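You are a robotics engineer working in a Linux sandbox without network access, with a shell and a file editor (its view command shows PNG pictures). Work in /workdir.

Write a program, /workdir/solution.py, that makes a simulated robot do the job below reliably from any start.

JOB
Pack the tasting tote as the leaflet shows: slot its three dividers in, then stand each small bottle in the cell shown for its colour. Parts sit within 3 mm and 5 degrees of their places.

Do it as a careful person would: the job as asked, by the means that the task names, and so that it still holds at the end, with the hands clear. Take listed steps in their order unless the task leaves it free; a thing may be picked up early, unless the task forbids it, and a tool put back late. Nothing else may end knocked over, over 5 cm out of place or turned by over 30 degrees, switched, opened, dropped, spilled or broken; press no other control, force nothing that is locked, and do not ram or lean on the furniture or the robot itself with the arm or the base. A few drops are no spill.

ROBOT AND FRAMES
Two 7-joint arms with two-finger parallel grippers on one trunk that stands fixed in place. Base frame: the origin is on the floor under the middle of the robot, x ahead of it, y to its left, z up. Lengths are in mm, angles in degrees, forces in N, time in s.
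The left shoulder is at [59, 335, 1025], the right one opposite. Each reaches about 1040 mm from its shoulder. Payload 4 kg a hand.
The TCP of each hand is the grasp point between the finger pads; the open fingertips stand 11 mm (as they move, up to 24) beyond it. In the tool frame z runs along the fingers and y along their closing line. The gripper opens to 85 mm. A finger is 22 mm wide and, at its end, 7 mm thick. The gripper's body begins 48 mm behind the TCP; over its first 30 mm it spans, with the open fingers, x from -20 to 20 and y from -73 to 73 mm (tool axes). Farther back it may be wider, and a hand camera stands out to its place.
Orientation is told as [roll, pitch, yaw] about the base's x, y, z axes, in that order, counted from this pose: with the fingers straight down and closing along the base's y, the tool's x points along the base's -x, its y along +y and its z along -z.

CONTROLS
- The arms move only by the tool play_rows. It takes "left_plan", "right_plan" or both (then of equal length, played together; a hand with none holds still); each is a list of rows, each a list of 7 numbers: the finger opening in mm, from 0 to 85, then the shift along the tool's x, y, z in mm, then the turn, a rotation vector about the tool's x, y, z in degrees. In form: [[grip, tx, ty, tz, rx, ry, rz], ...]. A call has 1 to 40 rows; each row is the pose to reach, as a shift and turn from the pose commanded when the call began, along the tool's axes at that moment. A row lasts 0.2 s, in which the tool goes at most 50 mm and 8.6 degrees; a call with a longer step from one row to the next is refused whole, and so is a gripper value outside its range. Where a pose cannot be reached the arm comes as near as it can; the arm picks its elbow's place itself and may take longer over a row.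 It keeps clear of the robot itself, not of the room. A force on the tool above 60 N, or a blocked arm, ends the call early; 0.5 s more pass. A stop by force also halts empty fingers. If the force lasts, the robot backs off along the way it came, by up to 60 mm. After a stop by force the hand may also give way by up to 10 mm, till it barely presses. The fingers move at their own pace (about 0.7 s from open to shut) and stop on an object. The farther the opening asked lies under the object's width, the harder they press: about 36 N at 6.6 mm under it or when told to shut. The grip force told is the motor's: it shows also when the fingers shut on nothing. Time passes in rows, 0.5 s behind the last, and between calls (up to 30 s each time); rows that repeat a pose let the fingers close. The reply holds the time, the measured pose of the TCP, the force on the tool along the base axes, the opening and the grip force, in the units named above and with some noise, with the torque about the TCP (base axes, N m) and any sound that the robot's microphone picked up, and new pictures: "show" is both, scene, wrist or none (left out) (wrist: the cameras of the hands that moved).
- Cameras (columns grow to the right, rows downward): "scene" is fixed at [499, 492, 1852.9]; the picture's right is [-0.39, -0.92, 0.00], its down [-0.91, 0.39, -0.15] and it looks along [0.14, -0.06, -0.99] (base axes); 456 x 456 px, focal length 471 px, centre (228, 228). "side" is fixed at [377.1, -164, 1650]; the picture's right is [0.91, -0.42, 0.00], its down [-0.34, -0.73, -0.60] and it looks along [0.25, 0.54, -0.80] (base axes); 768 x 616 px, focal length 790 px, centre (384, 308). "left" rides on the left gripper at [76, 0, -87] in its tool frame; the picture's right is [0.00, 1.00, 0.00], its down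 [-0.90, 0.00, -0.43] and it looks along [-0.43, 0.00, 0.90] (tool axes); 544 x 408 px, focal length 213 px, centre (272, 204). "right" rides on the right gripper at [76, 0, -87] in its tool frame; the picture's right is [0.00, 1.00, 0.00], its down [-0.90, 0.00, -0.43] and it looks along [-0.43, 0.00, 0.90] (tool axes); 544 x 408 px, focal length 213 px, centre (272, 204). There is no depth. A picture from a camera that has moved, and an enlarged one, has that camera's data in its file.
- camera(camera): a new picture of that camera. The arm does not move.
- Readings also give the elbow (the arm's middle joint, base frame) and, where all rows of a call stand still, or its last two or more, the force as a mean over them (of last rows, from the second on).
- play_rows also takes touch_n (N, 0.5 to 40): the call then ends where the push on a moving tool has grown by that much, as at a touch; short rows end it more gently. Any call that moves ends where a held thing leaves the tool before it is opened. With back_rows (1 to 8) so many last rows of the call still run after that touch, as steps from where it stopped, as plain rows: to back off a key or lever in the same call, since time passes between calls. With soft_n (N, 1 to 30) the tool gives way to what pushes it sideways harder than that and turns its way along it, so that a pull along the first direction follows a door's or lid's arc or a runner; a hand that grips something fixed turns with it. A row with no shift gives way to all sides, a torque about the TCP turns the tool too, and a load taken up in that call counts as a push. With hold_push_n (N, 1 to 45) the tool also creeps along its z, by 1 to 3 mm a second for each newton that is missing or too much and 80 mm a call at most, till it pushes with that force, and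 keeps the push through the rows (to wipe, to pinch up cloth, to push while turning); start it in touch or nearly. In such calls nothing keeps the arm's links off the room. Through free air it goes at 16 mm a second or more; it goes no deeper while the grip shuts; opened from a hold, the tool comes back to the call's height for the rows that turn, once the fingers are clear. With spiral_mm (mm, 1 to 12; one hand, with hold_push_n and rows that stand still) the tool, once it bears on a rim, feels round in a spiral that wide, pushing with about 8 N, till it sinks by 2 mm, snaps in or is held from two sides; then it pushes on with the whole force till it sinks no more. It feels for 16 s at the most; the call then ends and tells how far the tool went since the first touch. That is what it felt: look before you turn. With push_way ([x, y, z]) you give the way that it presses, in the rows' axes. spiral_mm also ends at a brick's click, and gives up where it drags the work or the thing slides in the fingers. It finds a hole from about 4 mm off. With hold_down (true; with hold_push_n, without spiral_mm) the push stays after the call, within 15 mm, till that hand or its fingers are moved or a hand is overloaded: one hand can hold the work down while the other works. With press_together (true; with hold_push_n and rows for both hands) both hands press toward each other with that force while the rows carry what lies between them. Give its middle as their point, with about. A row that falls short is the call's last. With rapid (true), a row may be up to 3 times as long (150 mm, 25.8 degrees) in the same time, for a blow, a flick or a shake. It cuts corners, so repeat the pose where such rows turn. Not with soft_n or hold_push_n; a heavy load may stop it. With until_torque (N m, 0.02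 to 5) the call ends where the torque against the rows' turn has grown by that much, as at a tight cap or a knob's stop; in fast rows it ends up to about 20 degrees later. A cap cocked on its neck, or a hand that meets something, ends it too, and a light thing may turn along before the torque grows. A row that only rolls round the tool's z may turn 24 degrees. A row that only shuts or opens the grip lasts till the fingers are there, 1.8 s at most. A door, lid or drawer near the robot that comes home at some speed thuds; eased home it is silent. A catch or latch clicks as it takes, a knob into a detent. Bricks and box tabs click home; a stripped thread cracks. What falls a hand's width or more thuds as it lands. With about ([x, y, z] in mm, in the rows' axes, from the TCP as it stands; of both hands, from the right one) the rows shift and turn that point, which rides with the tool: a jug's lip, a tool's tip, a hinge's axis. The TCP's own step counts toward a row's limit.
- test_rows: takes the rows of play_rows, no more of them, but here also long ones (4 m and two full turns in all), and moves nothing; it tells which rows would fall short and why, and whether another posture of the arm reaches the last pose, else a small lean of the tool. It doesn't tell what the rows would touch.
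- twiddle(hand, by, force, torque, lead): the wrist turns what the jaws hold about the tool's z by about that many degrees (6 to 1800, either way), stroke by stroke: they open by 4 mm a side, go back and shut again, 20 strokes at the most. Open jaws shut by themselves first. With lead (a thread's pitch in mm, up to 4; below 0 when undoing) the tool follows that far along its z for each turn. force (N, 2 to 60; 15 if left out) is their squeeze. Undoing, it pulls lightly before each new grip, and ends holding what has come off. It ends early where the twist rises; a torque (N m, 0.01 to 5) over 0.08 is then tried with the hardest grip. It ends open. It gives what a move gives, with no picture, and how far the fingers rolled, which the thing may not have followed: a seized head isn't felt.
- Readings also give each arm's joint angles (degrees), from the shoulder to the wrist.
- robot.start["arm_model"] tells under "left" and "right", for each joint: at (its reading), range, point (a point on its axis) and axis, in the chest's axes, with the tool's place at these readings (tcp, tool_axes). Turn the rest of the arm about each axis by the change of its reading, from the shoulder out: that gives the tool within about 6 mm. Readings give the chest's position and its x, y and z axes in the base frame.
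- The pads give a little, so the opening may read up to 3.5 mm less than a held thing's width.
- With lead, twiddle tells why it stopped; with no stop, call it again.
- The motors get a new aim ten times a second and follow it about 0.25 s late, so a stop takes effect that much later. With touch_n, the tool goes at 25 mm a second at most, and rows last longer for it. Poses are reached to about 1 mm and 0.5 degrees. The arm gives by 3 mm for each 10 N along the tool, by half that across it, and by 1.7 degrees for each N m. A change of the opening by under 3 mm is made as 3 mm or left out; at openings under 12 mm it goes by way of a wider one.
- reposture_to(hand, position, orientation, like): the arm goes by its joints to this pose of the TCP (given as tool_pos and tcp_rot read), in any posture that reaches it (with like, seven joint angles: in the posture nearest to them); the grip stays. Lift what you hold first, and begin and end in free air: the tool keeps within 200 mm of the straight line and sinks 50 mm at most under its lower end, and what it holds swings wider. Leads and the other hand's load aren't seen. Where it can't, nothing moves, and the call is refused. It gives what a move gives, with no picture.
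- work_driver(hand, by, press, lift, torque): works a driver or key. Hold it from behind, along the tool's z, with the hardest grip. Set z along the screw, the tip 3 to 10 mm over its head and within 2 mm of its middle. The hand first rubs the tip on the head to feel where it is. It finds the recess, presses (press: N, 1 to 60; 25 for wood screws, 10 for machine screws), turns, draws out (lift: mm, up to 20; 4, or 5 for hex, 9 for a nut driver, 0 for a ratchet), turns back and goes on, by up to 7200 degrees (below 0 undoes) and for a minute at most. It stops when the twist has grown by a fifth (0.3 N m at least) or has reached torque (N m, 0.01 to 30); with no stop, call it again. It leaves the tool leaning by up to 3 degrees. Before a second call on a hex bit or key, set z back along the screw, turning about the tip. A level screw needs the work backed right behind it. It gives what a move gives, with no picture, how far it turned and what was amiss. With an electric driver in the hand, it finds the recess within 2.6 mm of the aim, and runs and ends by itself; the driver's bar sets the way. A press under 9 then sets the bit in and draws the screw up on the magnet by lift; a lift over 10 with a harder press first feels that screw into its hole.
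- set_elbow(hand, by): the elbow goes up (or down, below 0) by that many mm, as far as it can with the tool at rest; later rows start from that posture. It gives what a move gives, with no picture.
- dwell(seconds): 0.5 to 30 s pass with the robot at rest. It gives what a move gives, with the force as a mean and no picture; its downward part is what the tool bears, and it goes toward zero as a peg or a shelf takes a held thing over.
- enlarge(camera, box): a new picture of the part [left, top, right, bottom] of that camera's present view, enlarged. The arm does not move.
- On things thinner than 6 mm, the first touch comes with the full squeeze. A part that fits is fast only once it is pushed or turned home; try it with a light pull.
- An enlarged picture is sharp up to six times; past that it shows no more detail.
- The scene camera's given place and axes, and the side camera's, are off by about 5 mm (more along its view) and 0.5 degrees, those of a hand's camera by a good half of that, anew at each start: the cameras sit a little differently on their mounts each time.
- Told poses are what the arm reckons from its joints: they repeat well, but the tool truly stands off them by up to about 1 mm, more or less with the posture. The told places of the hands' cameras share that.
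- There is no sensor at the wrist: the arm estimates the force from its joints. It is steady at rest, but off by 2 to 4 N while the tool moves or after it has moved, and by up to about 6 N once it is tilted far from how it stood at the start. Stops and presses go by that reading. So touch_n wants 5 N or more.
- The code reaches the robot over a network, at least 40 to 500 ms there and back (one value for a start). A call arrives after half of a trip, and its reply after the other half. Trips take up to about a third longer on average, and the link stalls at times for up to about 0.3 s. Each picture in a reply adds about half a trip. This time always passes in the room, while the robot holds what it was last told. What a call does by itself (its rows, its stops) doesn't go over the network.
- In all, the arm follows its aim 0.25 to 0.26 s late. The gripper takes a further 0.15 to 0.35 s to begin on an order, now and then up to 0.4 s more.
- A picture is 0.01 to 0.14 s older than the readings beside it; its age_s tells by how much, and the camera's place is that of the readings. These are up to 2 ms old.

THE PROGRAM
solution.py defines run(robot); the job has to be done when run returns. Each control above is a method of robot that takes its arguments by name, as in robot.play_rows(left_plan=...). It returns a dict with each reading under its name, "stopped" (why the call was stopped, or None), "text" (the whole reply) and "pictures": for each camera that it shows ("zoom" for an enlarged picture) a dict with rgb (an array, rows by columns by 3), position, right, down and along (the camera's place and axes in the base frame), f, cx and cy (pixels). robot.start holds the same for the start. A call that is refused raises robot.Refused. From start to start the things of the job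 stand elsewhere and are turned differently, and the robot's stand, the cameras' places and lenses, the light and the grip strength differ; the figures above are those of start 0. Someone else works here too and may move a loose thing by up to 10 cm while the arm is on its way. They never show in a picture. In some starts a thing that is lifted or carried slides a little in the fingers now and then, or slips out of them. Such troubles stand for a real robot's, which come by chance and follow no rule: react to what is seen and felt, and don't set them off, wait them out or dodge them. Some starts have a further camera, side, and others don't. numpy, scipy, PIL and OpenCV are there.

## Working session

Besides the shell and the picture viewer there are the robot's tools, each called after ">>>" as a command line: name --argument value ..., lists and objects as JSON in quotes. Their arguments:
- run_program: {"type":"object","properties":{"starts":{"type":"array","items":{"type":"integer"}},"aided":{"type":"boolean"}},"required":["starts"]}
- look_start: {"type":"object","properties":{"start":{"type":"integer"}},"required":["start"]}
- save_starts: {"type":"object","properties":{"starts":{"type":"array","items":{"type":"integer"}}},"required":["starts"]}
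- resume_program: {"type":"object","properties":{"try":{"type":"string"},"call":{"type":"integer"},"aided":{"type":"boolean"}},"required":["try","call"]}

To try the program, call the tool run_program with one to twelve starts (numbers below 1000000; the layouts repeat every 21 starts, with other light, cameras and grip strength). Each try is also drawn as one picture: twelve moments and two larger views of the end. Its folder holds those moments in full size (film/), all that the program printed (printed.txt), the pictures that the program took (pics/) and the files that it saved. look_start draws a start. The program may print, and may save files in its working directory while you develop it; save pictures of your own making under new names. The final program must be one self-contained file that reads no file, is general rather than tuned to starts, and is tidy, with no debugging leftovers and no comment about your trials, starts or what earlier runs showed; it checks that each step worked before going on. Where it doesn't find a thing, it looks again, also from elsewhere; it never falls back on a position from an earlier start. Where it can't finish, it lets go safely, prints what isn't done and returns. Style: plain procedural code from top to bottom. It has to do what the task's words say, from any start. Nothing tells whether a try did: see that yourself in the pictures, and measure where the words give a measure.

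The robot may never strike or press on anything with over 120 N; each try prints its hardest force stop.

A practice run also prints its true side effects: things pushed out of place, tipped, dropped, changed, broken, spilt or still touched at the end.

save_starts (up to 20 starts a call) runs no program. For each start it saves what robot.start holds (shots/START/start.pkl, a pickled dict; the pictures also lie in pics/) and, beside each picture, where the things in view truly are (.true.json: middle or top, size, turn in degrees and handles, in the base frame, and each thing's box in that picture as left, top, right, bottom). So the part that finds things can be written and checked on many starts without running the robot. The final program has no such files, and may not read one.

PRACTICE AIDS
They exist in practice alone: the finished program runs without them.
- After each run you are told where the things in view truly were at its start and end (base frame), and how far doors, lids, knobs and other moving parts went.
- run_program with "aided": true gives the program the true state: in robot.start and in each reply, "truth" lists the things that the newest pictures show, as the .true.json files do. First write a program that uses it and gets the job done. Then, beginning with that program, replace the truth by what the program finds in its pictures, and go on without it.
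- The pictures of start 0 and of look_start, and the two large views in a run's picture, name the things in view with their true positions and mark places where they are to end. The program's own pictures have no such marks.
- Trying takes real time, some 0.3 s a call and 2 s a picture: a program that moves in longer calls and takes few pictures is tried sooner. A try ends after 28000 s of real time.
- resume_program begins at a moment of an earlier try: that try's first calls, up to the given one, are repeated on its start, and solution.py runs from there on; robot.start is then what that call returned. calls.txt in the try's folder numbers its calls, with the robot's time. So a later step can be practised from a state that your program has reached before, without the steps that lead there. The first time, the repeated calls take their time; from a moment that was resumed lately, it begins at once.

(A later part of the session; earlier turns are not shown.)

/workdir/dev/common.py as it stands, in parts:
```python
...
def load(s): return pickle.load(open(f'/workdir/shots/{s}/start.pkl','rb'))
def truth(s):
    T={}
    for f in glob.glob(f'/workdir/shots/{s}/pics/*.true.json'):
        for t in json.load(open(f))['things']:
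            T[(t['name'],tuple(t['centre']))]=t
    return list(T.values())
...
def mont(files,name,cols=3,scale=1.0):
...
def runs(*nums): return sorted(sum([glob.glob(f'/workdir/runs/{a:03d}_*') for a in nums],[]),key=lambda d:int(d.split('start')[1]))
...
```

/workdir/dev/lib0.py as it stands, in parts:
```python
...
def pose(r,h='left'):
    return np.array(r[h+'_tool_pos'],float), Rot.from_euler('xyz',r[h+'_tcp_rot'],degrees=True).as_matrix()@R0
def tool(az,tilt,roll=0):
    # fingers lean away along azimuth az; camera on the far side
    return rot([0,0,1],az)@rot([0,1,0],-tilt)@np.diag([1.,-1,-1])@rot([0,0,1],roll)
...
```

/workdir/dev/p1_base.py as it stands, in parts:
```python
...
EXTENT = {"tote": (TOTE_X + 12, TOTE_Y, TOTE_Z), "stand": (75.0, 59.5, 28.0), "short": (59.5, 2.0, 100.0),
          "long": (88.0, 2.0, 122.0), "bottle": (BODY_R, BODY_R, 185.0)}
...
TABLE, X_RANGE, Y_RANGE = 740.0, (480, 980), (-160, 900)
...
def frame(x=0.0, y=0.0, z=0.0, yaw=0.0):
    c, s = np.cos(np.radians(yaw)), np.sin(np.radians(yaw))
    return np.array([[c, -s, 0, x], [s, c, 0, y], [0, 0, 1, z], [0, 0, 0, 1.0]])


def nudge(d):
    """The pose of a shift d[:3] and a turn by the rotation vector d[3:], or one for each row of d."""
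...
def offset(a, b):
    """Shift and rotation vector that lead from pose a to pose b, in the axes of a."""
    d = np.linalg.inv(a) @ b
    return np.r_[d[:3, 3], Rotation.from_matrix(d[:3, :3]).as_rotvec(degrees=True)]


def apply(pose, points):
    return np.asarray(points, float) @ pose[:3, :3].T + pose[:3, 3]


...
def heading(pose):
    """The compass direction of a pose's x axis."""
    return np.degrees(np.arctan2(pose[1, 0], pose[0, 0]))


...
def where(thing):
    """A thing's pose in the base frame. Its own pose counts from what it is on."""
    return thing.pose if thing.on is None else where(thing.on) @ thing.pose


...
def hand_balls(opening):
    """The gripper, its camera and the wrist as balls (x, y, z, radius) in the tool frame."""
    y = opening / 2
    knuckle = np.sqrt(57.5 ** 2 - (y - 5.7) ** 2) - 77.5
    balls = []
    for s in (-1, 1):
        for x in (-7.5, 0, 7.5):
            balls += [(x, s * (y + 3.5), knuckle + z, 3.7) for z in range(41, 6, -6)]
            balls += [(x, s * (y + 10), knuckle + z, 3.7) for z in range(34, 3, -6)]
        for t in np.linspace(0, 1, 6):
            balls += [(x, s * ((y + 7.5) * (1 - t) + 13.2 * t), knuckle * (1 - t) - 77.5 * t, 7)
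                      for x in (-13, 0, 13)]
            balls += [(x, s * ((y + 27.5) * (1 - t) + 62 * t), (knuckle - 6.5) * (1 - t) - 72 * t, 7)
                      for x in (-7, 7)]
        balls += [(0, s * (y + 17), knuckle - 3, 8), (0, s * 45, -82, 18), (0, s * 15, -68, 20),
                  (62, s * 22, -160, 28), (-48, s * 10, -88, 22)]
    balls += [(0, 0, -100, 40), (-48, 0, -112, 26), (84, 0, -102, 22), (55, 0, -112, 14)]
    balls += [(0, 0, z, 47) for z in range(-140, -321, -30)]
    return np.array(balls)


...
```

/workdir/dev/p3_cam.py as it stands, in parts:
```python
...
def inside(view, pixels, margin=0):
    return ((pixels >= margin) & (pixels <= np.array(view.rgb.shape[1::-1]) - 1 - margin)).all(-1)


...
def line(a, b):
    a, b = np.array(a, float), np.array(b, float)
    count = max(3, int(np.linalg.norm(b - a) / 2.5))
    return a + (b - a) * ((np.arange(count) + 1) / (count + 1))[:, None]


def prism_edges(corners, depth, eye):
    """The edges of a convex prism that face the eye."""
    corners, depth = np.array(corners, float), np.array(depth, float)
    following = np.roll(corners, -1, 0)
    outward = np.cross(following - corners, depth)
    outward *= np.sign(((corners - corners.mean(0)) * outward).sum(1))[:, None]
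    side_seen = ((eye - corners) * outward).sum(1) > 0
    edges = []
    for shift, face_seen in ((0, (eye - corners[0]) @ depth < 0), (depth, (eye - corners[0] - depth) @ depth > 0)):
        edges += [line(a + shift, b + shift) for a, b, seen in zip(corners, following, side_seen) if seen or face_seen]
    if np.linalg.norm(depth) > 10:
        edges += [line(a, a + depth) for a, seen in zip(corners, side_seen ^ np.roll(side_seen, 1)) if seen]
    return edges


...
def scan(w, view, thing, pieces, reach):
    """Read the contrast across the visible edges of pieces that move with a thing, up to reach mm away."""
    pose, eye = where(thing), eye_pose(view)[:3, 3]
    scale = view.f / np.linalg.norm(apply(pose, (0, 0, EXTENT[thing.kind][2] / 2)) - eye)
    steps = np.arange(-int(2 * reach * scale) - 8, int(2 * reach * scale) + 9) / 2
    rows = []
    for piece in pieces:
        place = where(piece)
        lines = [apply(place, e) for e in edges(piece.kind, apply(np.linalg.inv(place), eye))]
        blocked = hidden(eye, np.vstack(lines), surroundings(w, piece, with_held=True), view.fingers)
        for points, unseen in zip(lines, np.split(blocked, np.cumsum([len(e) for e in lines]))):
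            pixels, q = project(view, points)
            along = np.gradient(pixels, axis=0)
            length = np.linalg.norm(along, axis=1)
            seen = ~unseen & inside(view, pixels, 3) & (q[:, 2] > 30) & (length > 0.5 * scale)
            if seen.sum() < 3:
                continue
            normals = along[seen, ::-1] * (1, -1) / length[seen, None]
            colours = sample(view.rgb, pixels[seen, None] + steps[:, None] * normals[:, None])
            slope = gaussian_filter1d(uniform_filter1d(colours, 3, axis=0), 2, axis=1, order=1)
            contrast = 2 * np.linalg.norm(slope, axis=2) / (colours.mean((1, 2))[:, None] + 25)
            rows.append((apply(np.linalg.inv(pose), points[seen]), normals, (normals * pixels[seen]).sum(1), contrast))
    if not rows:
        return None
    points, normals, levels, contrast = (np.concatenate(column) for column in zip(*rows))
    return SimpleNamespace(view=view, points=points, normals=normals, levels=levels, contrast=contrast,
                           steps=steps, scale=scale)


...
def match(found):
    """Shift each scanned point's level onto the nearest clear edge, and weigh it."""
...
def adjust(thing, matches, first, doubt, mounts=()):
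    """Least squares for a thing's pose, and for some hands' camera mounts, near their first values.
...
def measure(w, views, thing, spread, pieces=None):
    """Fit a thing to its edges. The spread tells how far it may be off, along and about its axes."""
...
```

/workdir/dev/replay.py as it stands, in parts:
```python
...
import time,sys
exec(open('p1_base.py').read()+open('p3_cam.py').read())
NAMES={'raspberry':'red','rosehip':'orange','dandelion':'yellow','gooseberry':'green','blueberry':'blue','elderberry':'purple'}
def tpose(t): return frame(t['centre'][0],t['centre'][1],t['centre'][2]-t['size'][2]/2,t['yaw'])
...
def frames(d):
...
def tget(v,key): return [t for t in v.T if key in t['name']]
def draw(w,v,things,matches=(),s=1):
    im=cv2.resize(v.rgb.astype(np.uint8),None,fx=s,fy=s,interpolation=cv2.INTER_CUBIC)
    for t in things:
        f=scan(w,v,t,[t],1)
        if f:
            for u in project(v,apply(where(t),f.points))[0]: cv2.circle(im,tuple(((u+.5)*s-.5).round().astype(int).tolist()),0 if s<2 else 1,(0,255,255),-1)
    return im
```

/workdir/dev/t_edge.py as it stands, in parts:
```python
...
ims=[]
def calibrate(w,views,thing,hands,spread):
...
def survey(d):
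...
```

```bash
cd /workdir/dev; cat > t_edge4.py <<'E'
from t_edge import *
PLAN=[['purple','green','red'],['yellow','blue','orange']]
def kind_of(t): return 'bottle' if 'bottle' in t['name'] else t['name'].split()[0]
def set_truth(w,v,held=None):
    """world from truth; returns list of (part,truth)"""
    w.parts=[]; out=[]
    for t in v.T:
        if 'tote' in t['name'] or t['tilt']>20: continue
        p=SimpleNamespace(kind=kind_of(t),on=None,pose=tpose(t),t=t,colour=NAMES.get(t['name'].split()[1]))
        w.parts.append(p)
    return w.parts
def prep(d):
    L,w,V=survey(d)
    calibrate(w,V[4:7],w.tote,[w.hands['left']],(12,12,7,0,0,3))
    T=w.tote.pose
    r=measure(w,[V[8]],w.tote,(8,8,6,0,0,1)); w.tote.pose=T
    for _ in range(3):
        s,_=adjust(w.tote,r.matches,T,(0.1,0.1,0.1,0.01,0.01,0.05),[w.hands['right']])
        r.matches=[match(scan(w,V[8],w.tote,[w.tote],2))]
    w.obs_share=s
    return L,w,V
if __name__=='__main__':
  rng=np.random.default_rng(0); ims=[]; EB=[];ED=[]
  for d in runs(8,9,10):
    L,w,V=prep(d); stand=w.stand.pose; w.stand.pose=None
    print(d.split('start')[1],round(w.obs_share,2),offset(np.eye(4),w.hands['right'].mount).round(2))
    line_=''
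    for k,v in enumerate(V[11:-1],11):
        if v.hand.name=='left' and v.width>80 and 30<V[k+1].width<60 and V[k+1].hand.name=='left':
            vs=[v,V[k+1]]; parts=set_truth(w,vs[1])
            p=min(parts,key=lambda p:np.linalg.norm(p.pose[:2,3]-vs[1].tool[:2,3]))
            if p.kind=='bottle':
                p.pose=frame(*(p.pose[:2,3]+rng.uniform(-5,5,2)),TABLE)
                r=measure(w,vs,p,(8,8,0,0,0,0))
            else:
                p.pose=p.pose@nudge([rng.uniform(-4,4),rng.uniform(-2,2),0,0,0,rng.uniform(-1,1)])
                r=measure(w,vs,p,(6,4,0,3,0,2))
            c=apply(p.pose,(0,0,EXTENT[p.kind][2]/2)); e=vs[1].tool[:3,:3].T@(c-p.t['centre'])
            e=frame(yaw=-heading(vs[1].tool))[:3,:3]@(c-p.t['centre'])
            (EB if p.kind=='bottle' else ED).append(np.r_[e[:2],r.share])
            line_+=f' {p.kind[0]}({e[0]:.1f},{e[1]:.1f};{r.share:.2f})'
            if np.abs(e[:2]).max()>1.5 or r.share<0.6 or len(ims)<4: ims+=[draw(w,x,[p]) for x in vs]
    print('   ',line_)
  for E in (EB,ED): print(np.mean(E,0).round(2),np.std(E,0).round(2))
  mont(ims[:12],'m.png',cols=4,scale=.9)
E
python t_edge4.py
```

```text
1 0.91 [-0.28  0.84 -2.86 -0.07 -0.08 -0.33]Traceback (most recent call last):
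  File "/workdir/dev/t_edge4.py", line 30, in <module>
    vs=[v,V[k+1]]; parts=set_truth(w,vs[1])
                         ~~~~~~~~~^^^^^^^^^
  File "/workdir/dev/t_edge4.py", line 9, in set_truth
    p=SimpleNamespace(kind=kind_of(t),on=None,pose=tpose(t),t=t,colour=NAMES.get(t['name'].split()[1]))
                                                                                 ~~~~~~~~~~~~~~~~~^^^
IndexError: list index out of range
```

```bash
cd /workdir/dev; python - <<'E'
from replay import *
L,w,V=frames(runs(8)[0]); print({t['name'] for v in V for t in v.T}); print([t for t in V[-1].T if len(t['name'].split())<2])
E
sed -i "s/if 'tote' in t\['name'\] or t\['tilt'\]>20: continue/if not('bottle' in t['name'] or t['name'].endswith('divider')) or t['tilt']>20: continue/" t_edge4.py; python t_edge4.py
```

```text
{'tasting tote', 'short divider', 'small gooseberry bottle', 'small raspberry bottle', 'divider stand', 'leaflet', 'small elderberry bottle', 'long divider', 'small rosehip bottle', 'small dandelion bottle', 'small blueberry bottle'}
[{'name': 'leaflet', 'centre': [1044.0, 386.0, 873.0], 'size': [420.0, 193.0, 265.0], 'yaw': -96.0, 'tilt': 0, 'foot_top_z': [740.0, 1005.0]}]
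1 0.91 [-0.28  0.84 -2.86 -0.07 -0.08 -0.33]
     s(-9.4,-0.7;0.82) s(-3.8,1.1;0.84) l(7.6,-0.2;0.85) b(-1.3,0.3;0.65) b(-0.4,0.2;0.75) b(0.1,0.1;0.76) b(-0.1,-0.1;0.92) b(-0.8,-0.5;0.62) b(-0.6,0.5;0.66)
2 0.98 [-1.82 -2.17  3.98  0.06 -0.07  0.06]
     s(1.5,-0.0;0.83) s(4.2,-0.3;0.86) l(5.4,-0.3;0.92) b(0.4,1.1;0.74) b(0.4,1.1;0.75) b(0.7,1.1;0.78) b(0.3,1.4;0.81) b(0.8,1.1;0.81) b(0.6,0.9;0.77)
3 1.0 [-0.86 -2.46 -1.44  0.09 -0.4  -0.25]
     s(-0.0,-1.2;0.93) s(3.1,-0.9;0.63) l(-1.3,-1.0;0.73) b(-0.5,-0.9;0.73) b(-0.3,-1.4;0.70) b(-1.2,-0.9;0.73) b(-0.4,-1.5;0.70) b(0.0,-1.9;0.68) b(-0.7,-2.0;0.70)
4 0.95 [-0.47 -1.5   5.    0.07  0.02  0.11]
     s(-2.7,-1.0;0.80) s(-4.5,1.2;0.85) l(-1.1,-1.3;0.87) b(-1.3,0.1;0.61) b(-0.1,-1.4;0.66) b(-0.2,-1.0;0.77) b(-0.4,-0.6;0.65) b(0.0,-0.7;0.64) b(-0.1,-0.4;0.66)
5 1.0 [ 1.44 -0.49 -5.91 -0.43 -0.06  0.01]
     s(-7.1,1.1;0.88) s(0.4,-1.4;0.89) l(2.3,-0.9;0.90) b(0.6,-0.2;0.69) b(0.6,-0.3;0.78) b(1.0,-0.5;0.77) b(0.4,-0.9;0.77) b(0.6,-0.5;0.76) b(1.0,-0.7;0.76)
6 0.98 [-0.59 -0.82 -0.09 -0.12 -0.06  0.13]
     s(-1.6,0.4;0.90) s(2.0,1.1;0.88) l(1.3,0.8;0.94) b(0.3,0.6;0.57) b(1.5,1.1;0.74) b(0.8,0.4;0.76) b(1.0,0.9;0.70) b(0.7,1.0;0.81) b(1.2,1.9;0.83)
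7 1.0 [-0.28 -2.69  0.04 -0.04  0.07 -0.16]
     s(-3.2,-2.0;0.73) s(-5.9,1.5;0.91) l(1.9,0.1;0.91) l(5.1,0.7;0.91) b(1.0,0.4;0.70) b(0.2,0.3;0.74) b(1.1,0.8;0.73) b(1.0,0.4;0.73) b(-0.6,0.5;0.63) b(0.7,0.1;0.68)
8 0.91 [ 0.79  0.86 -2.55 -0.31  0.14 -0.01]
     s(-9.4,-2.5;0.84) s(-1.6,-0.9;0.89) l(6.9,0.1;0.90) b(0.4,0.2;0.67) b(-0.4,-0.2;0.83) b(0.4,-0.1;0.81) b(-0.0,0.1;0.76) b(-0.4,-0.1;0.66) b(0.1,-0.4;0.77)
9 0.96 [ 0.22 -0.42 -0.06 -0.19  0.11 -0.08]
     s(-1.2,-0.9;0.81) s(-1.8,1.9;0.95) l(7.1,-1.3;0.85) b(-0.0,-0.7;0.79) b(-0.2,-0.4;0.72) b(0.2,0.2;0.69) b(0.3,-0.1;0.76) b(0.1,-0.8;0.67) b(-0.3,-0.2;0.82)
10 1.0 [-1.3  -2.45  4.09  0.05  0.01  0.03]
     s(3.8,2.5;0.72) s(3.6,2.1;0.75) l(2.4,0.2;0.81) b(-0.2,-0.1;0.67) b(0.2,-0.2;0.69) b(0.0,0.5;0.63) b(0.5,0.1;0.64) b(0.1,0.0;0.64) b(0.2,0.3;0.57) b(-0.1,0.7;0.61)
11 0.98 [ 1.07 -1.36 -3.31  0.06  0.3   0.06]
     s(4.3,2.1;0.70) s(0.1,-0.9;0.90) l(-7.5,1.0;0.56) b(-0.7,0.4;0.81) b(-1.2,1.9;0.70) b(-0.8,1.4;0.72) b(-1.1,0.6;0.72) b(-1.0,0.8;0.65) b(-1.0,0.8;0.78)
12 0.99 [-0.09 -0.86 -3.76 -0.06 -0.02 -0.08]
     s(1.5,-0.6;0.91) s(5.2,-1.0;0.89) l(1.2,-0.3;0.88) b(0.2,0.3;0.74) b(-0.1,-0.1;0.73) b(-0.3,0.4;0.71) b(-0.1,0.8;0.79) b(-1.4,-0.6;0.71) b(0.1,0.7;0.79)
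14 0.92 [ 0.01 -0.24 -3.54 -0.2  -0.31 -0.08]
     s(-6.8,1.0;0.91) s(-0.7,-0.3;0.89) l(6.0,-0.0;0.92) b(1.2,-0.5;0.68) b(0.9,0.1;0.81) b(0.2,-0.6;0.72) b(0.5,-0.1;0.68) b(1.0,-0.1;0.80) b(1.0,-0.3;0.75)
15 0.99 [ 0.18 -1.11  1.12 -0.1   0.23 -0.02]
     s(8.2,1.6;0.83) s(-2.7,1.7;0.88) l(4.2,-0.3;0.90) b(-0.2,-0.2;0.58) b(-0.8,0.1;0.75) b(-0.3,-0.5;0.68) b(-0.4,-0.4;0.73) b(-0.6,0.2;0.69) b(0.9,-0.2;0.61)
16 0.91 [ 1.57 -1.15  2.48  0.03  0.2  -0.14]
     s(6.9,0.9;0.87) s(1.1,-1.2;0.78) l(10.6,-0.7;0.86) b(0.1,-0.3;0.65) b(-0.0,-0.5;0.62) b(-0.2,-0.8;0.67) b(0.7,-1.2;0.62) b(-0.2,-1.4;0.68) b(-0.1,-0.1;0.70) b(0.0,-0.8;0.67)
17 1.0 [-2.04 -0.23  0.07 -0.1  -0.1   0.27]
     s(-2.4,0.4;0.72) s(2.1,-0.2;0.79) l(2.8,0.3;0.88) b(0.5,1.3;0.64) b(0.8,0.8;0.70) b(0.5,0.7;0.72) b(0.4,0.5;0.66) b(0.8,1.3;0.81) b(0.2,0.4;0.72) b(1.3,0.6;0.67)
18 0.99 [-1.04 -1.66  0.48  0.    0.05  0.35]
     s(-4.2,-0.1;0.75) s(3.0,0.2;0.71) l(4.7,0.3;0.89) b(-1.2,0.7;0.47) b(-0.3,0.5;0.73) b(-0.3,0.4;0.66) b(-0.1,1.5;0.76) b(-0.6,1.6;0.83) b(0.2,0.9;0.71) b(-0.1,1.4;0.59) b(-0.3,1.4;0.70)
19 0.99 [ 1.02 -2.42 -1.99  0.   -0.28 -0.34]
     s(2.4,-1.0;0.93) s(1.9,0.5;0.93) l(4.6,-1.1;0.94) b(-0.1,-0.7;0.74) b(0.4,-1.2;0.73) b(0.1,-0.9;0.70) b(-0.3,-0.2;0.65) b(0.1,-0.7;0.65) b(0.3,-1.3;0.72)
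20 1.0 [-0.77 -2.   -0.08 -0.09 -0.13  0.21]
     s(3.7,0.3;0.89) s(-3.9,-1.2;0.76) l(-0.0,0.2;0.84) b(-0.1,1.2;0.66) b(0.5,0.8;0.69) b(0.4,0.2;0.74) b(1.4,0.6;0.79) b(-0.0,0.7;0.62) b(0.6,0.6;0.77)
21 0.98 [-0.13  0.61 -3.32 -0.3  -0.11  0.16]
     s(-0.7,-2.1;0.91) s(-1.5,-1.6;0.93) l(0.4,-1.4;0.91) b(-0.4,-1.0;0.67) b(-0.9,-1.4;0.73) b(0.5,-1.4;0.75) b(-0.4,-1.4;0.73) b(-0.3,-1.3;0.71) b(0.1,-1.6;0.75)
22 0.99 [ 0.15 -1.32 -0.46  0.27 -0.04 -0.21]
     s(4.0,1.4;0.84) s(1.0,-1.0;0.93) l(2.6,-0.0;0.89) b(-0.5,0.3;0.67) b(0.1,0.6;0.65) b(0.6,0.5;0.66) b(0.3,0.2;0.85) b(-0.2,0.1;0.58) b(0.8,0.8;0.68)
[0.07 0.04 0.71] [0.61 0.83 0.07]
[ 0.87 -0.08  0.85] [4.25 1.11 0.08]
```

```bash
cd /workdir/dev; python - <<'E'
s=open('p3_cam.py').read()
s=s.replace("""    if np.linalg.norm(depth) > 10:
        edges += [line(a, a + depth) for a, seen in zip(corners, side_seen ^ np.roll(side_seen, 1)) if seen]
    return edges""","""    return edges + [line(a, a + depth) for a, seen in zip(corners, side_seen ^ np.roll(side_seen, 1)) if seen]""")
s=s.replace("count = max(3, int(np.linalg.norm(b - a) / 2.5))","count = max(7, int(np.linalg.norm(b - a) / 2.5))")
s=s.replace("""            seen = ~unseen & inside(view, pixels, 3) & (q[:, 2] > 30) & (length > 0.5 * scale)""","""            seen = ~unseen & inside(view, pixels, 3) & (q[:, 2] > 30)
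            seen &= length > 0.2 * scale * np.linalg.norm(points[1] - points[0])""")
open('p3_cam.py','w').write(s)
s=open('t_edge4.py').read()
s=s.replace("            if p.kind=='bottle':\n","            if p.kind=='bottle':\n                continue\n").replace("for E in (EB,ED)","for E in (ED,)").replace("    print(d.split('start')[1],round(w.obs_share,2),offset(np.eye(4),w.hands['right'].mount).round(2))\n","")
s=s.replace("def prep(d):\n","def prep(d):\n    f='/tmp/prep_'+os.path.basename(d)+'.pkl'\n    if not os.path.exists(f): pickle.dump(prep0(d),open(f,'wb'))\n    return pickle.load(open(f,'rb'))\ndef prep0(d):\n")
s=s.replace("    w.obs_share=s\n","    w.obs_share=s\n    for v in V: v.paints=None; v.rgb=v.rgb.astype(np.uint8)\n")
s=s.replace("    return pickle.load(open(f,'rb'))","    L,w,V=pickle.load(open(f,'rb'))\n    for v in V: v.rgb=v.rgb.astype(np.float32)\n    return L,w,V")
s=s.replace("    return L,w,V\nif","    return None,w,V\nif")
s=s.replace("p.pose=p.pose@nudge([rng","p.pose=p.pose@frame(y=-1.7)@nudge([0,0,0,-2,0,0])@nudge([rng")
open('t_edge4.py','w').write(s)
E
python t_edge4.py
python - <<'E'
from replay import *
for s in range(0,21,2):
    T=truth(s); st=[t for t in T if t['name']=='divider stand']
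    if st:
        P=tpose(st[0]); print(s,st[0]['size'],[apply(np.linalg.inv(P),t['centre']).round(1).tolist() for t in T if t['name'].endswith('divider')])
E
```

```text
     s(-1.5,1.0;0.75) s(0.8,-1.0;0.89) l(-0.3,0.2;0.89)
     s(0.9,-0.0;0.83) s(0.4,-0.3;0.86) l(0.3,-0.1;0.94)
     s(-0.2,0.5;0.91) s(1.1,-2.4;0.69) l(-0.3,-1.6;0.71)
     s(5.9,1.1;0.83) s(0.4,-1.4;0.89) l(-0.5,-1.3;0.86)
     s(1.4,1.0;0.92) s(1.6,-1.4;0.86) l(0.4,-0.9;0.91)
     s(1.2,0.4;0.90) s(0.6,1.2;0.85) l(0.9,0.8;0.94)
     s(1.0,-0.8;0.90) s(1.0,-0.8;0.87) l(0.2,0.1;0.89) l(0.3,-0.2;0.95)
     s(3.0,-2.6;0.88) s(-0.6,-0.9;0.88) l(0.1,0.2;0.93)
     s(1.5,-1.2;0.89) s(0.7,-0.8;0.92) l(-0.0,-1.3;0.88)
     s(1.7,0.0;0.75) s(0.5,-0.1;0.71) l(0.4,0.2;0.80)
     s(0.0,-0.8;0.79) s(1.2,-1.0;0.86) l(0.2,-0.7;0.87)
     s(1.5,-0.6;0.87) s(0.3,-1.0;0.89) l(-0.1,-0.3;0.87)
     s(2.3,-1.4;0.89) s(1.1,-0.3;0.89) l(1.1,-0.0;0.95)
     s(-0.1,-0.9;0.84) s(1.5,-0.4;0.88) l(-0.6,-0.3;0.93)
     s(1.5,-2.9;0.64) s(1.2,-1.2;0.73) l(0.2,-0.6;0.88)
     s(0.6,0.3;0.73) s(0.7,-0.1;0.79) l(-0.1,0.4;0.88)
     s(0.6,-0.2;0.77) s(0.3,0.3;0.74) l(0.2,0.4;0.89)
     s(1.1,-1.0;0.89) s(0.3,-1.6;0.92) l(-0.0,-1.0;0.91)
     s(0.0,0.3;0.87) s(0.6,-0.8;0.85) l(0.1,0.2;0.82)
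     s(-0.1,-2.1;0.89) s(0.5,-1.6;0.91) l(-0.0,-1.4;0.92)
     s(-0.7,1.2;0.86) s(0.8,-1.0;0.92) l(-0.2,0.0;0.88)
[ 0.61 -0.51  0.86] [1.   0.9  0.07]
0 [119.0, 150.0, 28.0] [[-1.4, 0.3, 58.0], [43.6, 0.9, 58.0], [-46.3, -0.3, 69.0]]
2 [119.0, 150.0, 28.0] [[-1.1, -0.9, 58.0], [43.3, -1.0, 58.0], [-46.5, -0.5, 69.0]]
4 [119.0, 150.0, 28.0] [[-1.9, 0.7, 58.0], [43.5, 0.8, 58.0], [-47.2, 0.7, 69.0]]
8 [119.0, 150.0, 28.0] [[-2.2, -0.0, 58.0], [42.9, -0.6, 58.0], [-47.0, -0.4, 69.0]]
10 [119.0, 150.0, 28.0] [[-1.0, 0.1, 58.0], [44.2, 0.1, 58.0], [-46.2, 0.0, 69.0]]
12 [119.0, 150.0, 28.0] [[-2.2, 0.3, 58.0], [43.3, -0.6, 58.0], [-47.4, 0.4, 69.0]]
14 [119.0, 150.0, 28.0] [[-1.0, 0.1, 58.0], [43.3, 0.5, 58.0], [-46.3, -0.2, 69.0]]
16 [119.0, 150.0, 28.0] [[-2.2, 0.5, 58.0], [42.9, 0.7, 58.0], [-47.3, 0.4, 69.0]]
18 [119.0, 150.0, 28.0] [[-1.0, 0.1, 58.0], [43.4, -0.0, 58.0], [-46.4, 0.5, 69.0]]
20 [119.0, 150.0, 28.0] [[-2.0, -0.4, 58.0], [43.9, 0.1, 58.0], [-46.9, -0.8, 69.0]]
```

View /workdir/dev/m.png

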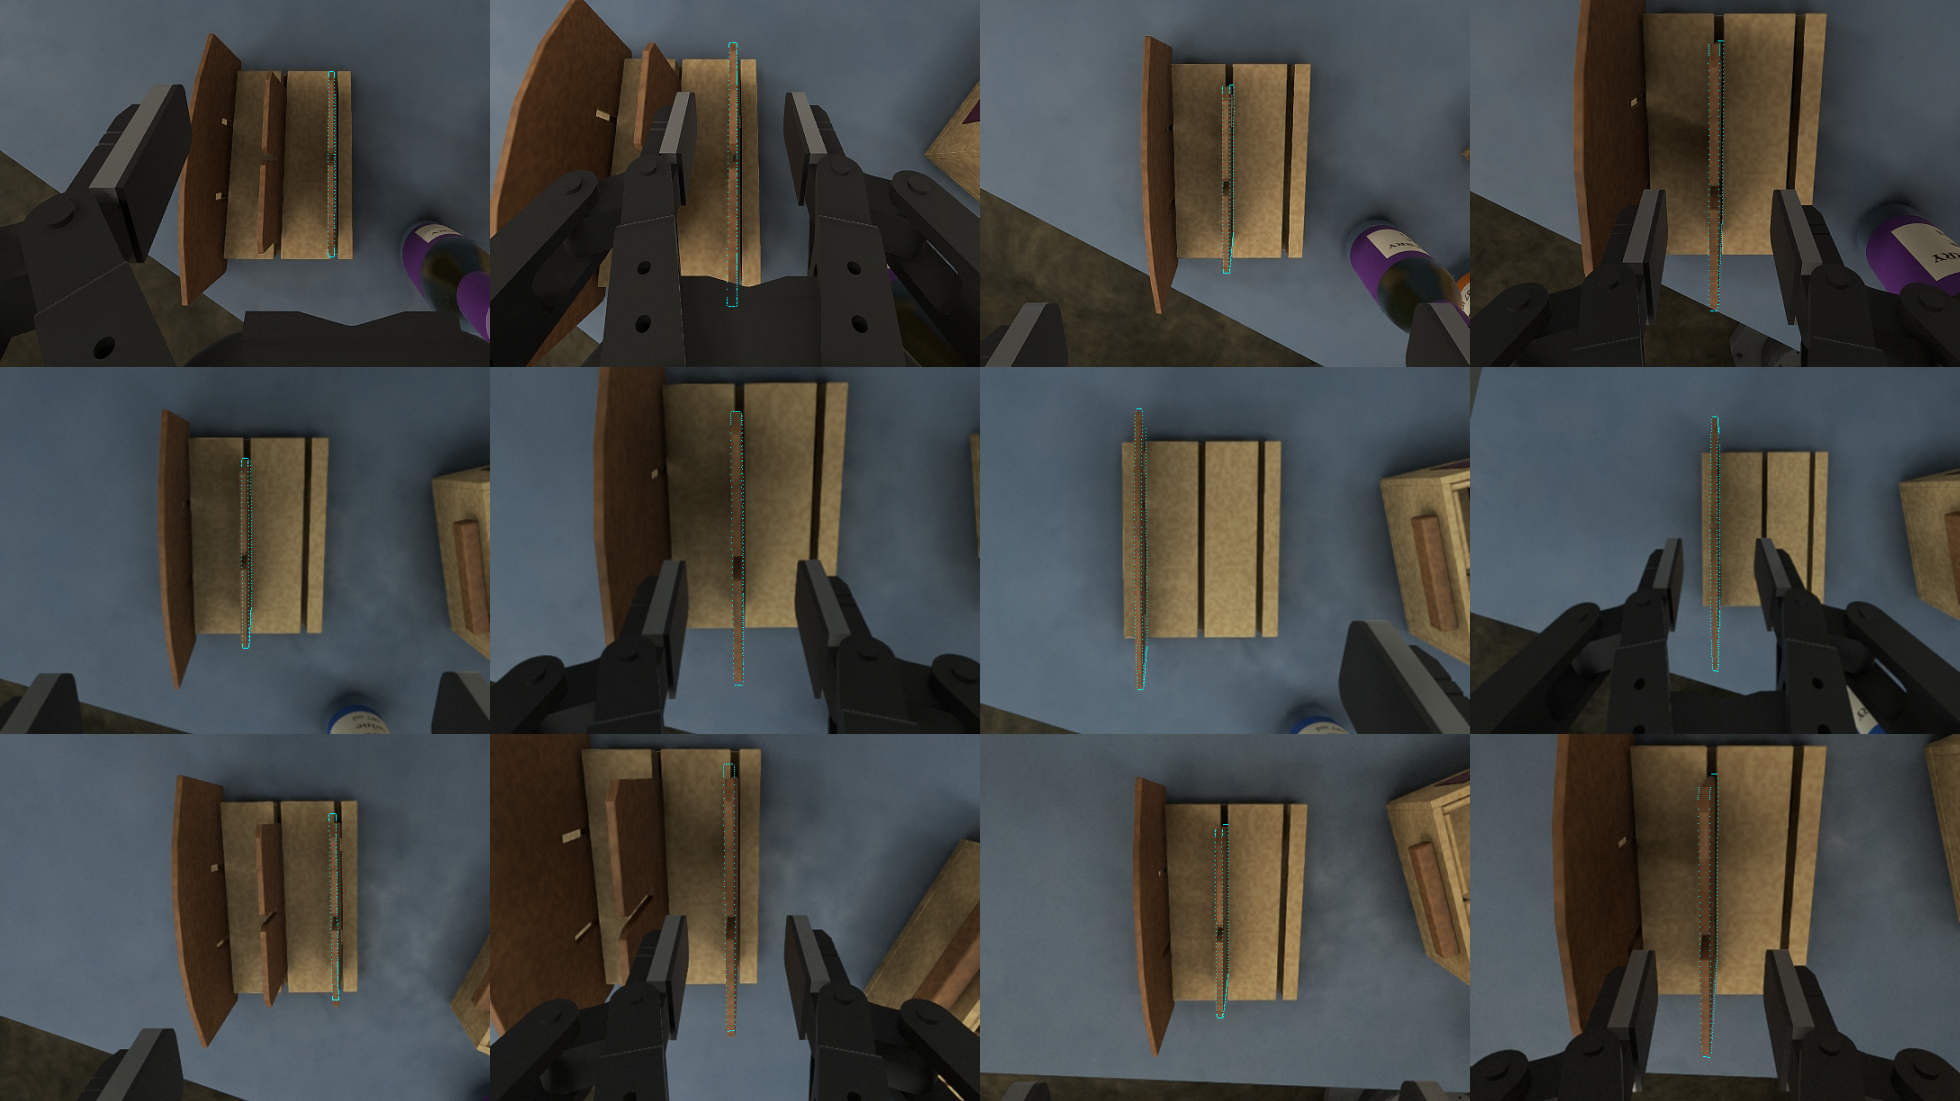

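```bash
cd /workdir/dev; sed -i 's/balls += \[(0, 0, -100, 40), /balls += [(0, 0, -68, 20), (0, 0, -100, 40), /' p1_base.py; cat > t_edge5.py <<'E'
from t_edge4 import *
rng=np.random.default_rng(0); ims=[]; EB=[];ED=[]
for d in runs(8,9,10):
    L,w,V=prep(d); stand=w.stand.pose; w.stand.pose=None
    line_=''; H=w.hands['left']
    for k,v in enumerate(V[11:-1],11):
        if v.hand.name=='left' and 2<v.width<30 and V[k+1].hand.name=='right' and V[k+1].i==v.i+1:
            vs=[v,V[k+1]]; parts=set_truth(w,vs[1]); H.pose=v.tool
            p=min(parts,key=lambda p:np.linalg.norm(apply(p.pose,(0,0,EXTENT[p.kind][2]))-v.tool[:3,3]))
            T=tpose(tget(v,'tote')[0])@frame(y=.5); w.tote.pose=T@frame(*rng.uniform(-2,2,2))
            P=p.pose.copy(); P[:3,:3]=frame(yaw=heading(v.tool))[:3,:3]
            p.on=H; p.pose=np.linalg.inv(v.tool)@P
            rt=measure(w,vs,w.tote,(4,4,0,0,0,1.5))
            g=np.linalg.inv(p.pose)[:3,3]   # tcp in part frame
            p.pose=p.pose@frame(y=g[1])@frame(*g*(1,0,1))@nudge([rng.uniform(-1,1),0,rng.uniform(0,7),0,rng.uniform(-2,2),0])@frame(*-g*(1,0,1))
            t0=time.time()
            r=measure(w,vs,p,(8,0.3,10,0.2,3,0))
            c=apply(where(p),(0,0,EXTENT[p.kind][2]/2))
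            R=frame(yaw=-heading(v.tool))[:3,:3]
            e=R@((c-w.tote.pose[:3,3])-(p.t['centre']-T[:3,3]))
            tilt=np.degrees(np.arcsin((R@where(p)[:3,2])[:2]))
            (EB if p.kind=='bottle' else ED).append(np.r_[e,tilt,r.share,rt.share,r.doubt[[0,2,4]]])
            if np.abs(e).max()>1.5 or r.share<0.5 or abs(tilt[0])>p.t['tilt']+.7 or rt.share<.7: 
                print(d.split('start')[1],k,p.kind,e.round(1),tilt.round(1),p.t['tilt'],round(r.share,2),round(rt.share,2),r.doubt[[0,2,4]].round(2),round(time.time()-t0,1))
                ims+=[draw(w,x,[p,w.tote]) for x in vs]
for E in (EB,ED): print(len(E),np.mean(E,0).round(2),np.std(E,0).round(2))
mont(ims[:12],'m.png',cols=4,scale=.9)
E
python t_edge5.py
```

```text
1 15 short [ 6.  -0.2 -2.2] [ 0.7 -0.2] 0 0.85 0.94 [2.89 1.51 1.64] 0.3
1 21 short [ 4.  -0.2 -1.5] [ 0.5 -0.1] 0 0.82 0.99 [1.61 0.7  0.95] 0.2
2 38 bottle [-0.1 -0.3  1.5] [-0.3  0.2] 0 0.74 0.98 [0.36 0.74 0.17] 0.1
2 44 bottle [-0.5  0.5  2. ] [-0.3  0.2] 0 0.76 0.99 [0.38 0.85 0.18] 0.1
2 50 bottle [-0.2 -0.6  1.6] [-0.1  0.1] 0 0.79 0.89 [0.71 0.76 0.26] 0.1
3 21 short [-1.9  0.   1.4] [-0.8 -0. ] 1 0.74 0.68 [0.49 0.33 0.42] 0.2
3 39 bottle [-0.6 -0.7 -4.9] [-0.  -0.2] 0 0.75 0.92 [0.39 0.82 0.17] 0.1
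3 45 bottle [ 0.4 -0.1  1.8] [-0.1 -0.3] 1 0.85 1.0 [0.38 0.82 0.17] 0.1
3 51 bottle [ 1.2 -0.5  1.2] [ 0.7 -0.2] 0 0.8 0.98 [0.55 0.74 0.21] 0.1
3 57 bottle [0.4 0.  1.1] [ 1.  -0.1] 0 0.79 0.99 [0.48 0.82 0.2 ] 0.1
4 51 bottle [-0.1 -0.   1.6] [-0.1 -0.2] 0 0.84 0.87 [0.35 0.79 0.16] 0.1
5 33 bottle [-0.7  0.9 -2. ] [ 0.4 -0.3] 0 0.76 0.99 [0.35 0.95 0.16] 0.1
5 63 bottle [-1.   0.9 -4.3] [-0.2  0. ] 1 0.7 0.99 [0.47 1.04 0.2 ] 0.1
6 15 short [-0.7  0.1 -0.8] [-0.5  0.2] 0 0.73 0.61 [0.37 0.29 0.34] 0.2
6 21 short [-1.6  0.1 -0.2] [-0.1  0.1] 0 0.83 0.73 [0.36 0.28 0.33] 0.2
6 27 long [-9.7  0.2 -4.3] [-2.7  0. ] 0 0.78 0.99 [3.54 2.06 2.56] 0.2
6 33 bottle [0.4 1.  1.3] [1.  0.2] 0 0.83 0.87 [0.47 0.65 0.19] 0.1
6 39 bottle [1.1 0.1 0.4] [0.7 0. ] 0 0.83 0.87 [0.37 0.7  0.17] 0.1
6 45 bottle [-0.5  0.2 -6.1] [0.  0.2] 0 0.7 0.75 [0.37 0.8  0.16] 0.1
6 51 bottle [0.3 0.2 0.7] [0.7 0. ] 0 0.75 0.9 [0.43 0.74 0.17] 0.1
6 57 bottle [ 0.2  0.5 -1.6] [-0.4  0. ] 0 0.77 0.87 [0.33 0.96 0.16] 0.1
7 15 short [2.9 0.2 0.3] [0.1 0.2] 0 0.67 1.0 [0.57 0.35 0.41] 0.2
7 31 long [ 1.6  1.  -2.5] [-0. -0.] 0 0.73 0.74 [0.39 0.32 0.4 ] 0.3
7 37 bottle [1.6 1.1 0.6] [-0.4  0. ] 0 0.73 0.82 [0.44 0.75 0.19] 0.1
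7 67 bottle [2.1 0.8 0.3] [-0.4  0.2] 0 0.85 0.76 [0.5  0.77 0.19] 0.1
8 15 short [ 3.4 -1.1  1.4] [ 0.8 -0.2] 0 0.86 0.96 [0.88 0.53 0.66] 0.3
8 21 short [ 0.   0.1 -2.4] [-0.9 -0. ] 0 0.91 0.97 [0.76 0.81 0.82] 0.2
9 21 short [2.  0.3 0.7] [-0.   0.1] 0 0.69 0.69 [0.4  0.31 0.36] 0.2
9 27 long [ 9.6  0.9 -4.8] [ 0.4 -0.1] 0 0.89 0.63 [1.22 0.81 0.77] 0.2
9 39 bottle [1.1 1.  1.4] [-1.1  0. ] 1 0.79 0.7 [0.41 0.65 0.18] 0.2
9 45 bottle [ 1.4 -0.3  2.5] [-0.8 -0.2] 0 0.61 0.68 [0.42 0.76 0.19] 0.1
10 21 short [ 7.3 -0.8 -4.7] [ 1.2 -0.4] 0 0.54 0.82 [0.6  1.19 2.1 ] 0.1
10 39 bottle [ 0.6  1.1 -1.7] [-1.   0.2] 1 0.71 0.91 [0.41 0.69 0.19] 0.1
10 46 bottle [ 0.5  1.7 -0.1] [0.1 0.3] 0 0.86 0.93 [0.42 0.68 0.19] 0.1
10 53 bottle [0.  0.7 2.2] [-0.   0.2] 0 0.88 0.97 [0.33 0.71 0.16] 0.1
10 67 bottle [ 3.7  2.3 -0.3] [-1.4  0.4] 0 0.57 0.88 [0.61 0.6  0.22] 0.2
10 74 bottle [2.6 1.5 7.7] [0.7 0.2] 0 0.69 0.92 [0.73 0.87 0.27] 0.1
11 15 short [-0.  -0.2  0.7] [-0.7  0.3] 0 0.72 0.82 [0.38 0.28 0.36] 0.3
11 28 long [-5.2  2.6 -2.9] [0.1 0.1] 0 0.94 0.66 [0.72 0.52 0.57] 0.2
11 40 bottle [ 0.4 -0.3 -4.2] [-0.4  0.2] 0 0.71 0.88 [0.37 0.89 0.17] 0.1
11 46 bottle [ 0.8 -0.6  1.8] [-0. -0.] 0 0.8 0.84 [0.41 0.77 0.17] 0.1
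11 52 bottle [0.5 0.1 2.3] [0.1 0.1] 0 0.89 0.88 [0.31 0.82 0.15] 0.1
11 58 bottle [1.7 0.1 0.5] [0.5 0.2] 0 0.84 0.86 [0.47 0.58 0.18] 0.1
14 21 short [-0.7 -0.4 -4.4] [-0.9  0.2] 0 0.84 0.95 [0.66 1.36 1.18] 0.2
14 39 bottle [0.3 0.1 1.5] [ 0.9 -0. ] 0 0.79 0.72 [0.43 0.68 0.18] 0.1
15 33 bottle [0.7 0.  1.8] [0.1 0.2] 0 0.84 0.99 [0.42 0.77 0.17] 0.1
15 39 bottle [ 0.4 -0.4 -0. ] [ 0.9 -0.2] 0 0.72 0.93 [0.44 0.73 0.19] 0.1
15 51 bottle [ 1.1 -0.1  1.2] [ 1.3 -0.2] 0 0.71 0.98 [0.55 0.93 0.22] 0.1
15 57 bottle [-0.5 -0.7 -4.6] [ 0.6 -0.2] 0 0.73 0.89 [0.42 1.02 0.2 ] 0.1
16 15 short [-2.2 -0.5  1.5] [ 0.1 -0.2] 0 0.77 0.9 [1.62 1.32 1.32] 0.1
16 45 bottle [0.6 0.6 1. ] [0.8 0.1] 0 0.79 0.89 [0.42 0.8  0.2 ] 0.1
16 51 bottle [1.6 1.3 1. ] [-0.6 -0.1] 0 0.68 0.83 [0.7  0.78 0.24] 0.1
16 68 bottle [-0.6  0.4  2.6] [-0.7 -0.2] 0 0.74 0.82 [0.38 0.77 0.18] 0.2
17 27 long [ 1.6 -0.1 -3.2] [3.  0.2] 0 0.62 0.83 [1.92 2.61 2.16] 0.2
17 33 bottle [ 0.7  1.6 -0.1] [0.2 0.2] 0 0.83 0.91 [0.5  0.65 0.2 ] 0.2
17 43 bottle [-0.   0.6  2.2] [-0.3  0.1] 0 0.83 0.99 [0.33 0.74 0.15] 0.2
17 49 bottle [0.1 0.5 3.4] [0.4 0.3] 0 0.79 0.99 [0.37 0.75 0.16] 0.1
18 27 long [ 1.   1.5 -2.5] [0.5 0.3] 0 0.86 0.96 [1.26 0.84 0.93] 0.3
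18 61 bottle [0.5 1.7 2.8] [0.3 0.3] 0 0.83 0.97 [0.34 0.75 0.16] 0.1
18 67 bottle [-0.3  1.5  2.6] [0.1 0.2] 0 0.9 0.97 [0.31 0.78 0.14] 0.1
19 27 long [ 4.5 -1.7 -4.1] [-0.1  0. ] 0 0.89 0.74 [0.87 0.66 0.63] 0.4
20 57 bottle [-0.9  0.4 -5.8] [-0.7  0.2] 0 0.74 1.0 [0.39 1.01 0.19] 0.1
21 27 long [ 3.4 -1.  -1.5] [-0.1 -0.1] 0 0.8 0.73 [0.9  0.71 0.64] 0.2
21 57 bottle [-0.1  0.4  2. ] [-0.6 -0.2] 0 0.67 0.99 [0.38 0.92 0.16] 0.1
21 63 bottle [0.1 0.3 2.1] [ 0.6 -0.2] 0 0.9 0.96 [0.33 0.8  0.16] 0.1
22 15 short [-5.8  0.4 -3.5] [-2.3  0.3] 0 0.89 0.97 [2.74 1.64 2.36] 0.2
22 21 short [ 2.8  0.1 -8.4] [-1.1  0.1] 0 0.86 0.98 [3.86 2.47 2.33] 0.2
22 27 long [-0.1  0.9 -1.6] [-0.2  0. ] 0 0.71 0.98 [0.28 0.27 0.33] 0.3
22 34 bottle [0.5 1.  2.4] [0.  0.3] 0 0.8 0.86 [0.43 0.75 0.18] 0.1
22 46 bottle [-0.   0.4  2.9] [0.4 0.3] 0 0.79 0.87 [0.43 0.76 0.19] 0.1
22 64 bottle [ 0.1 -0.3  1.6] [-0.2 -0.2] 1 0.77 0.93 [0.39 0.92 0.18] 0.1
124 [0.36 0.28 0.45 0.09 0.01 0.79 0.91 0.42 0.75 0.18] [0.67 0.67 1.69 0.49 0.19 0.06 0.08 0.08 0.11 0.02]
61 [ 0.31  0.16 -1.03 -0.18 -0.02  0.78  0.89  0.76  0.59  0.65] [2.69 0.65 1.78 0.74 0.21 0.08 0.11 0.79 0.54 0.58]
```

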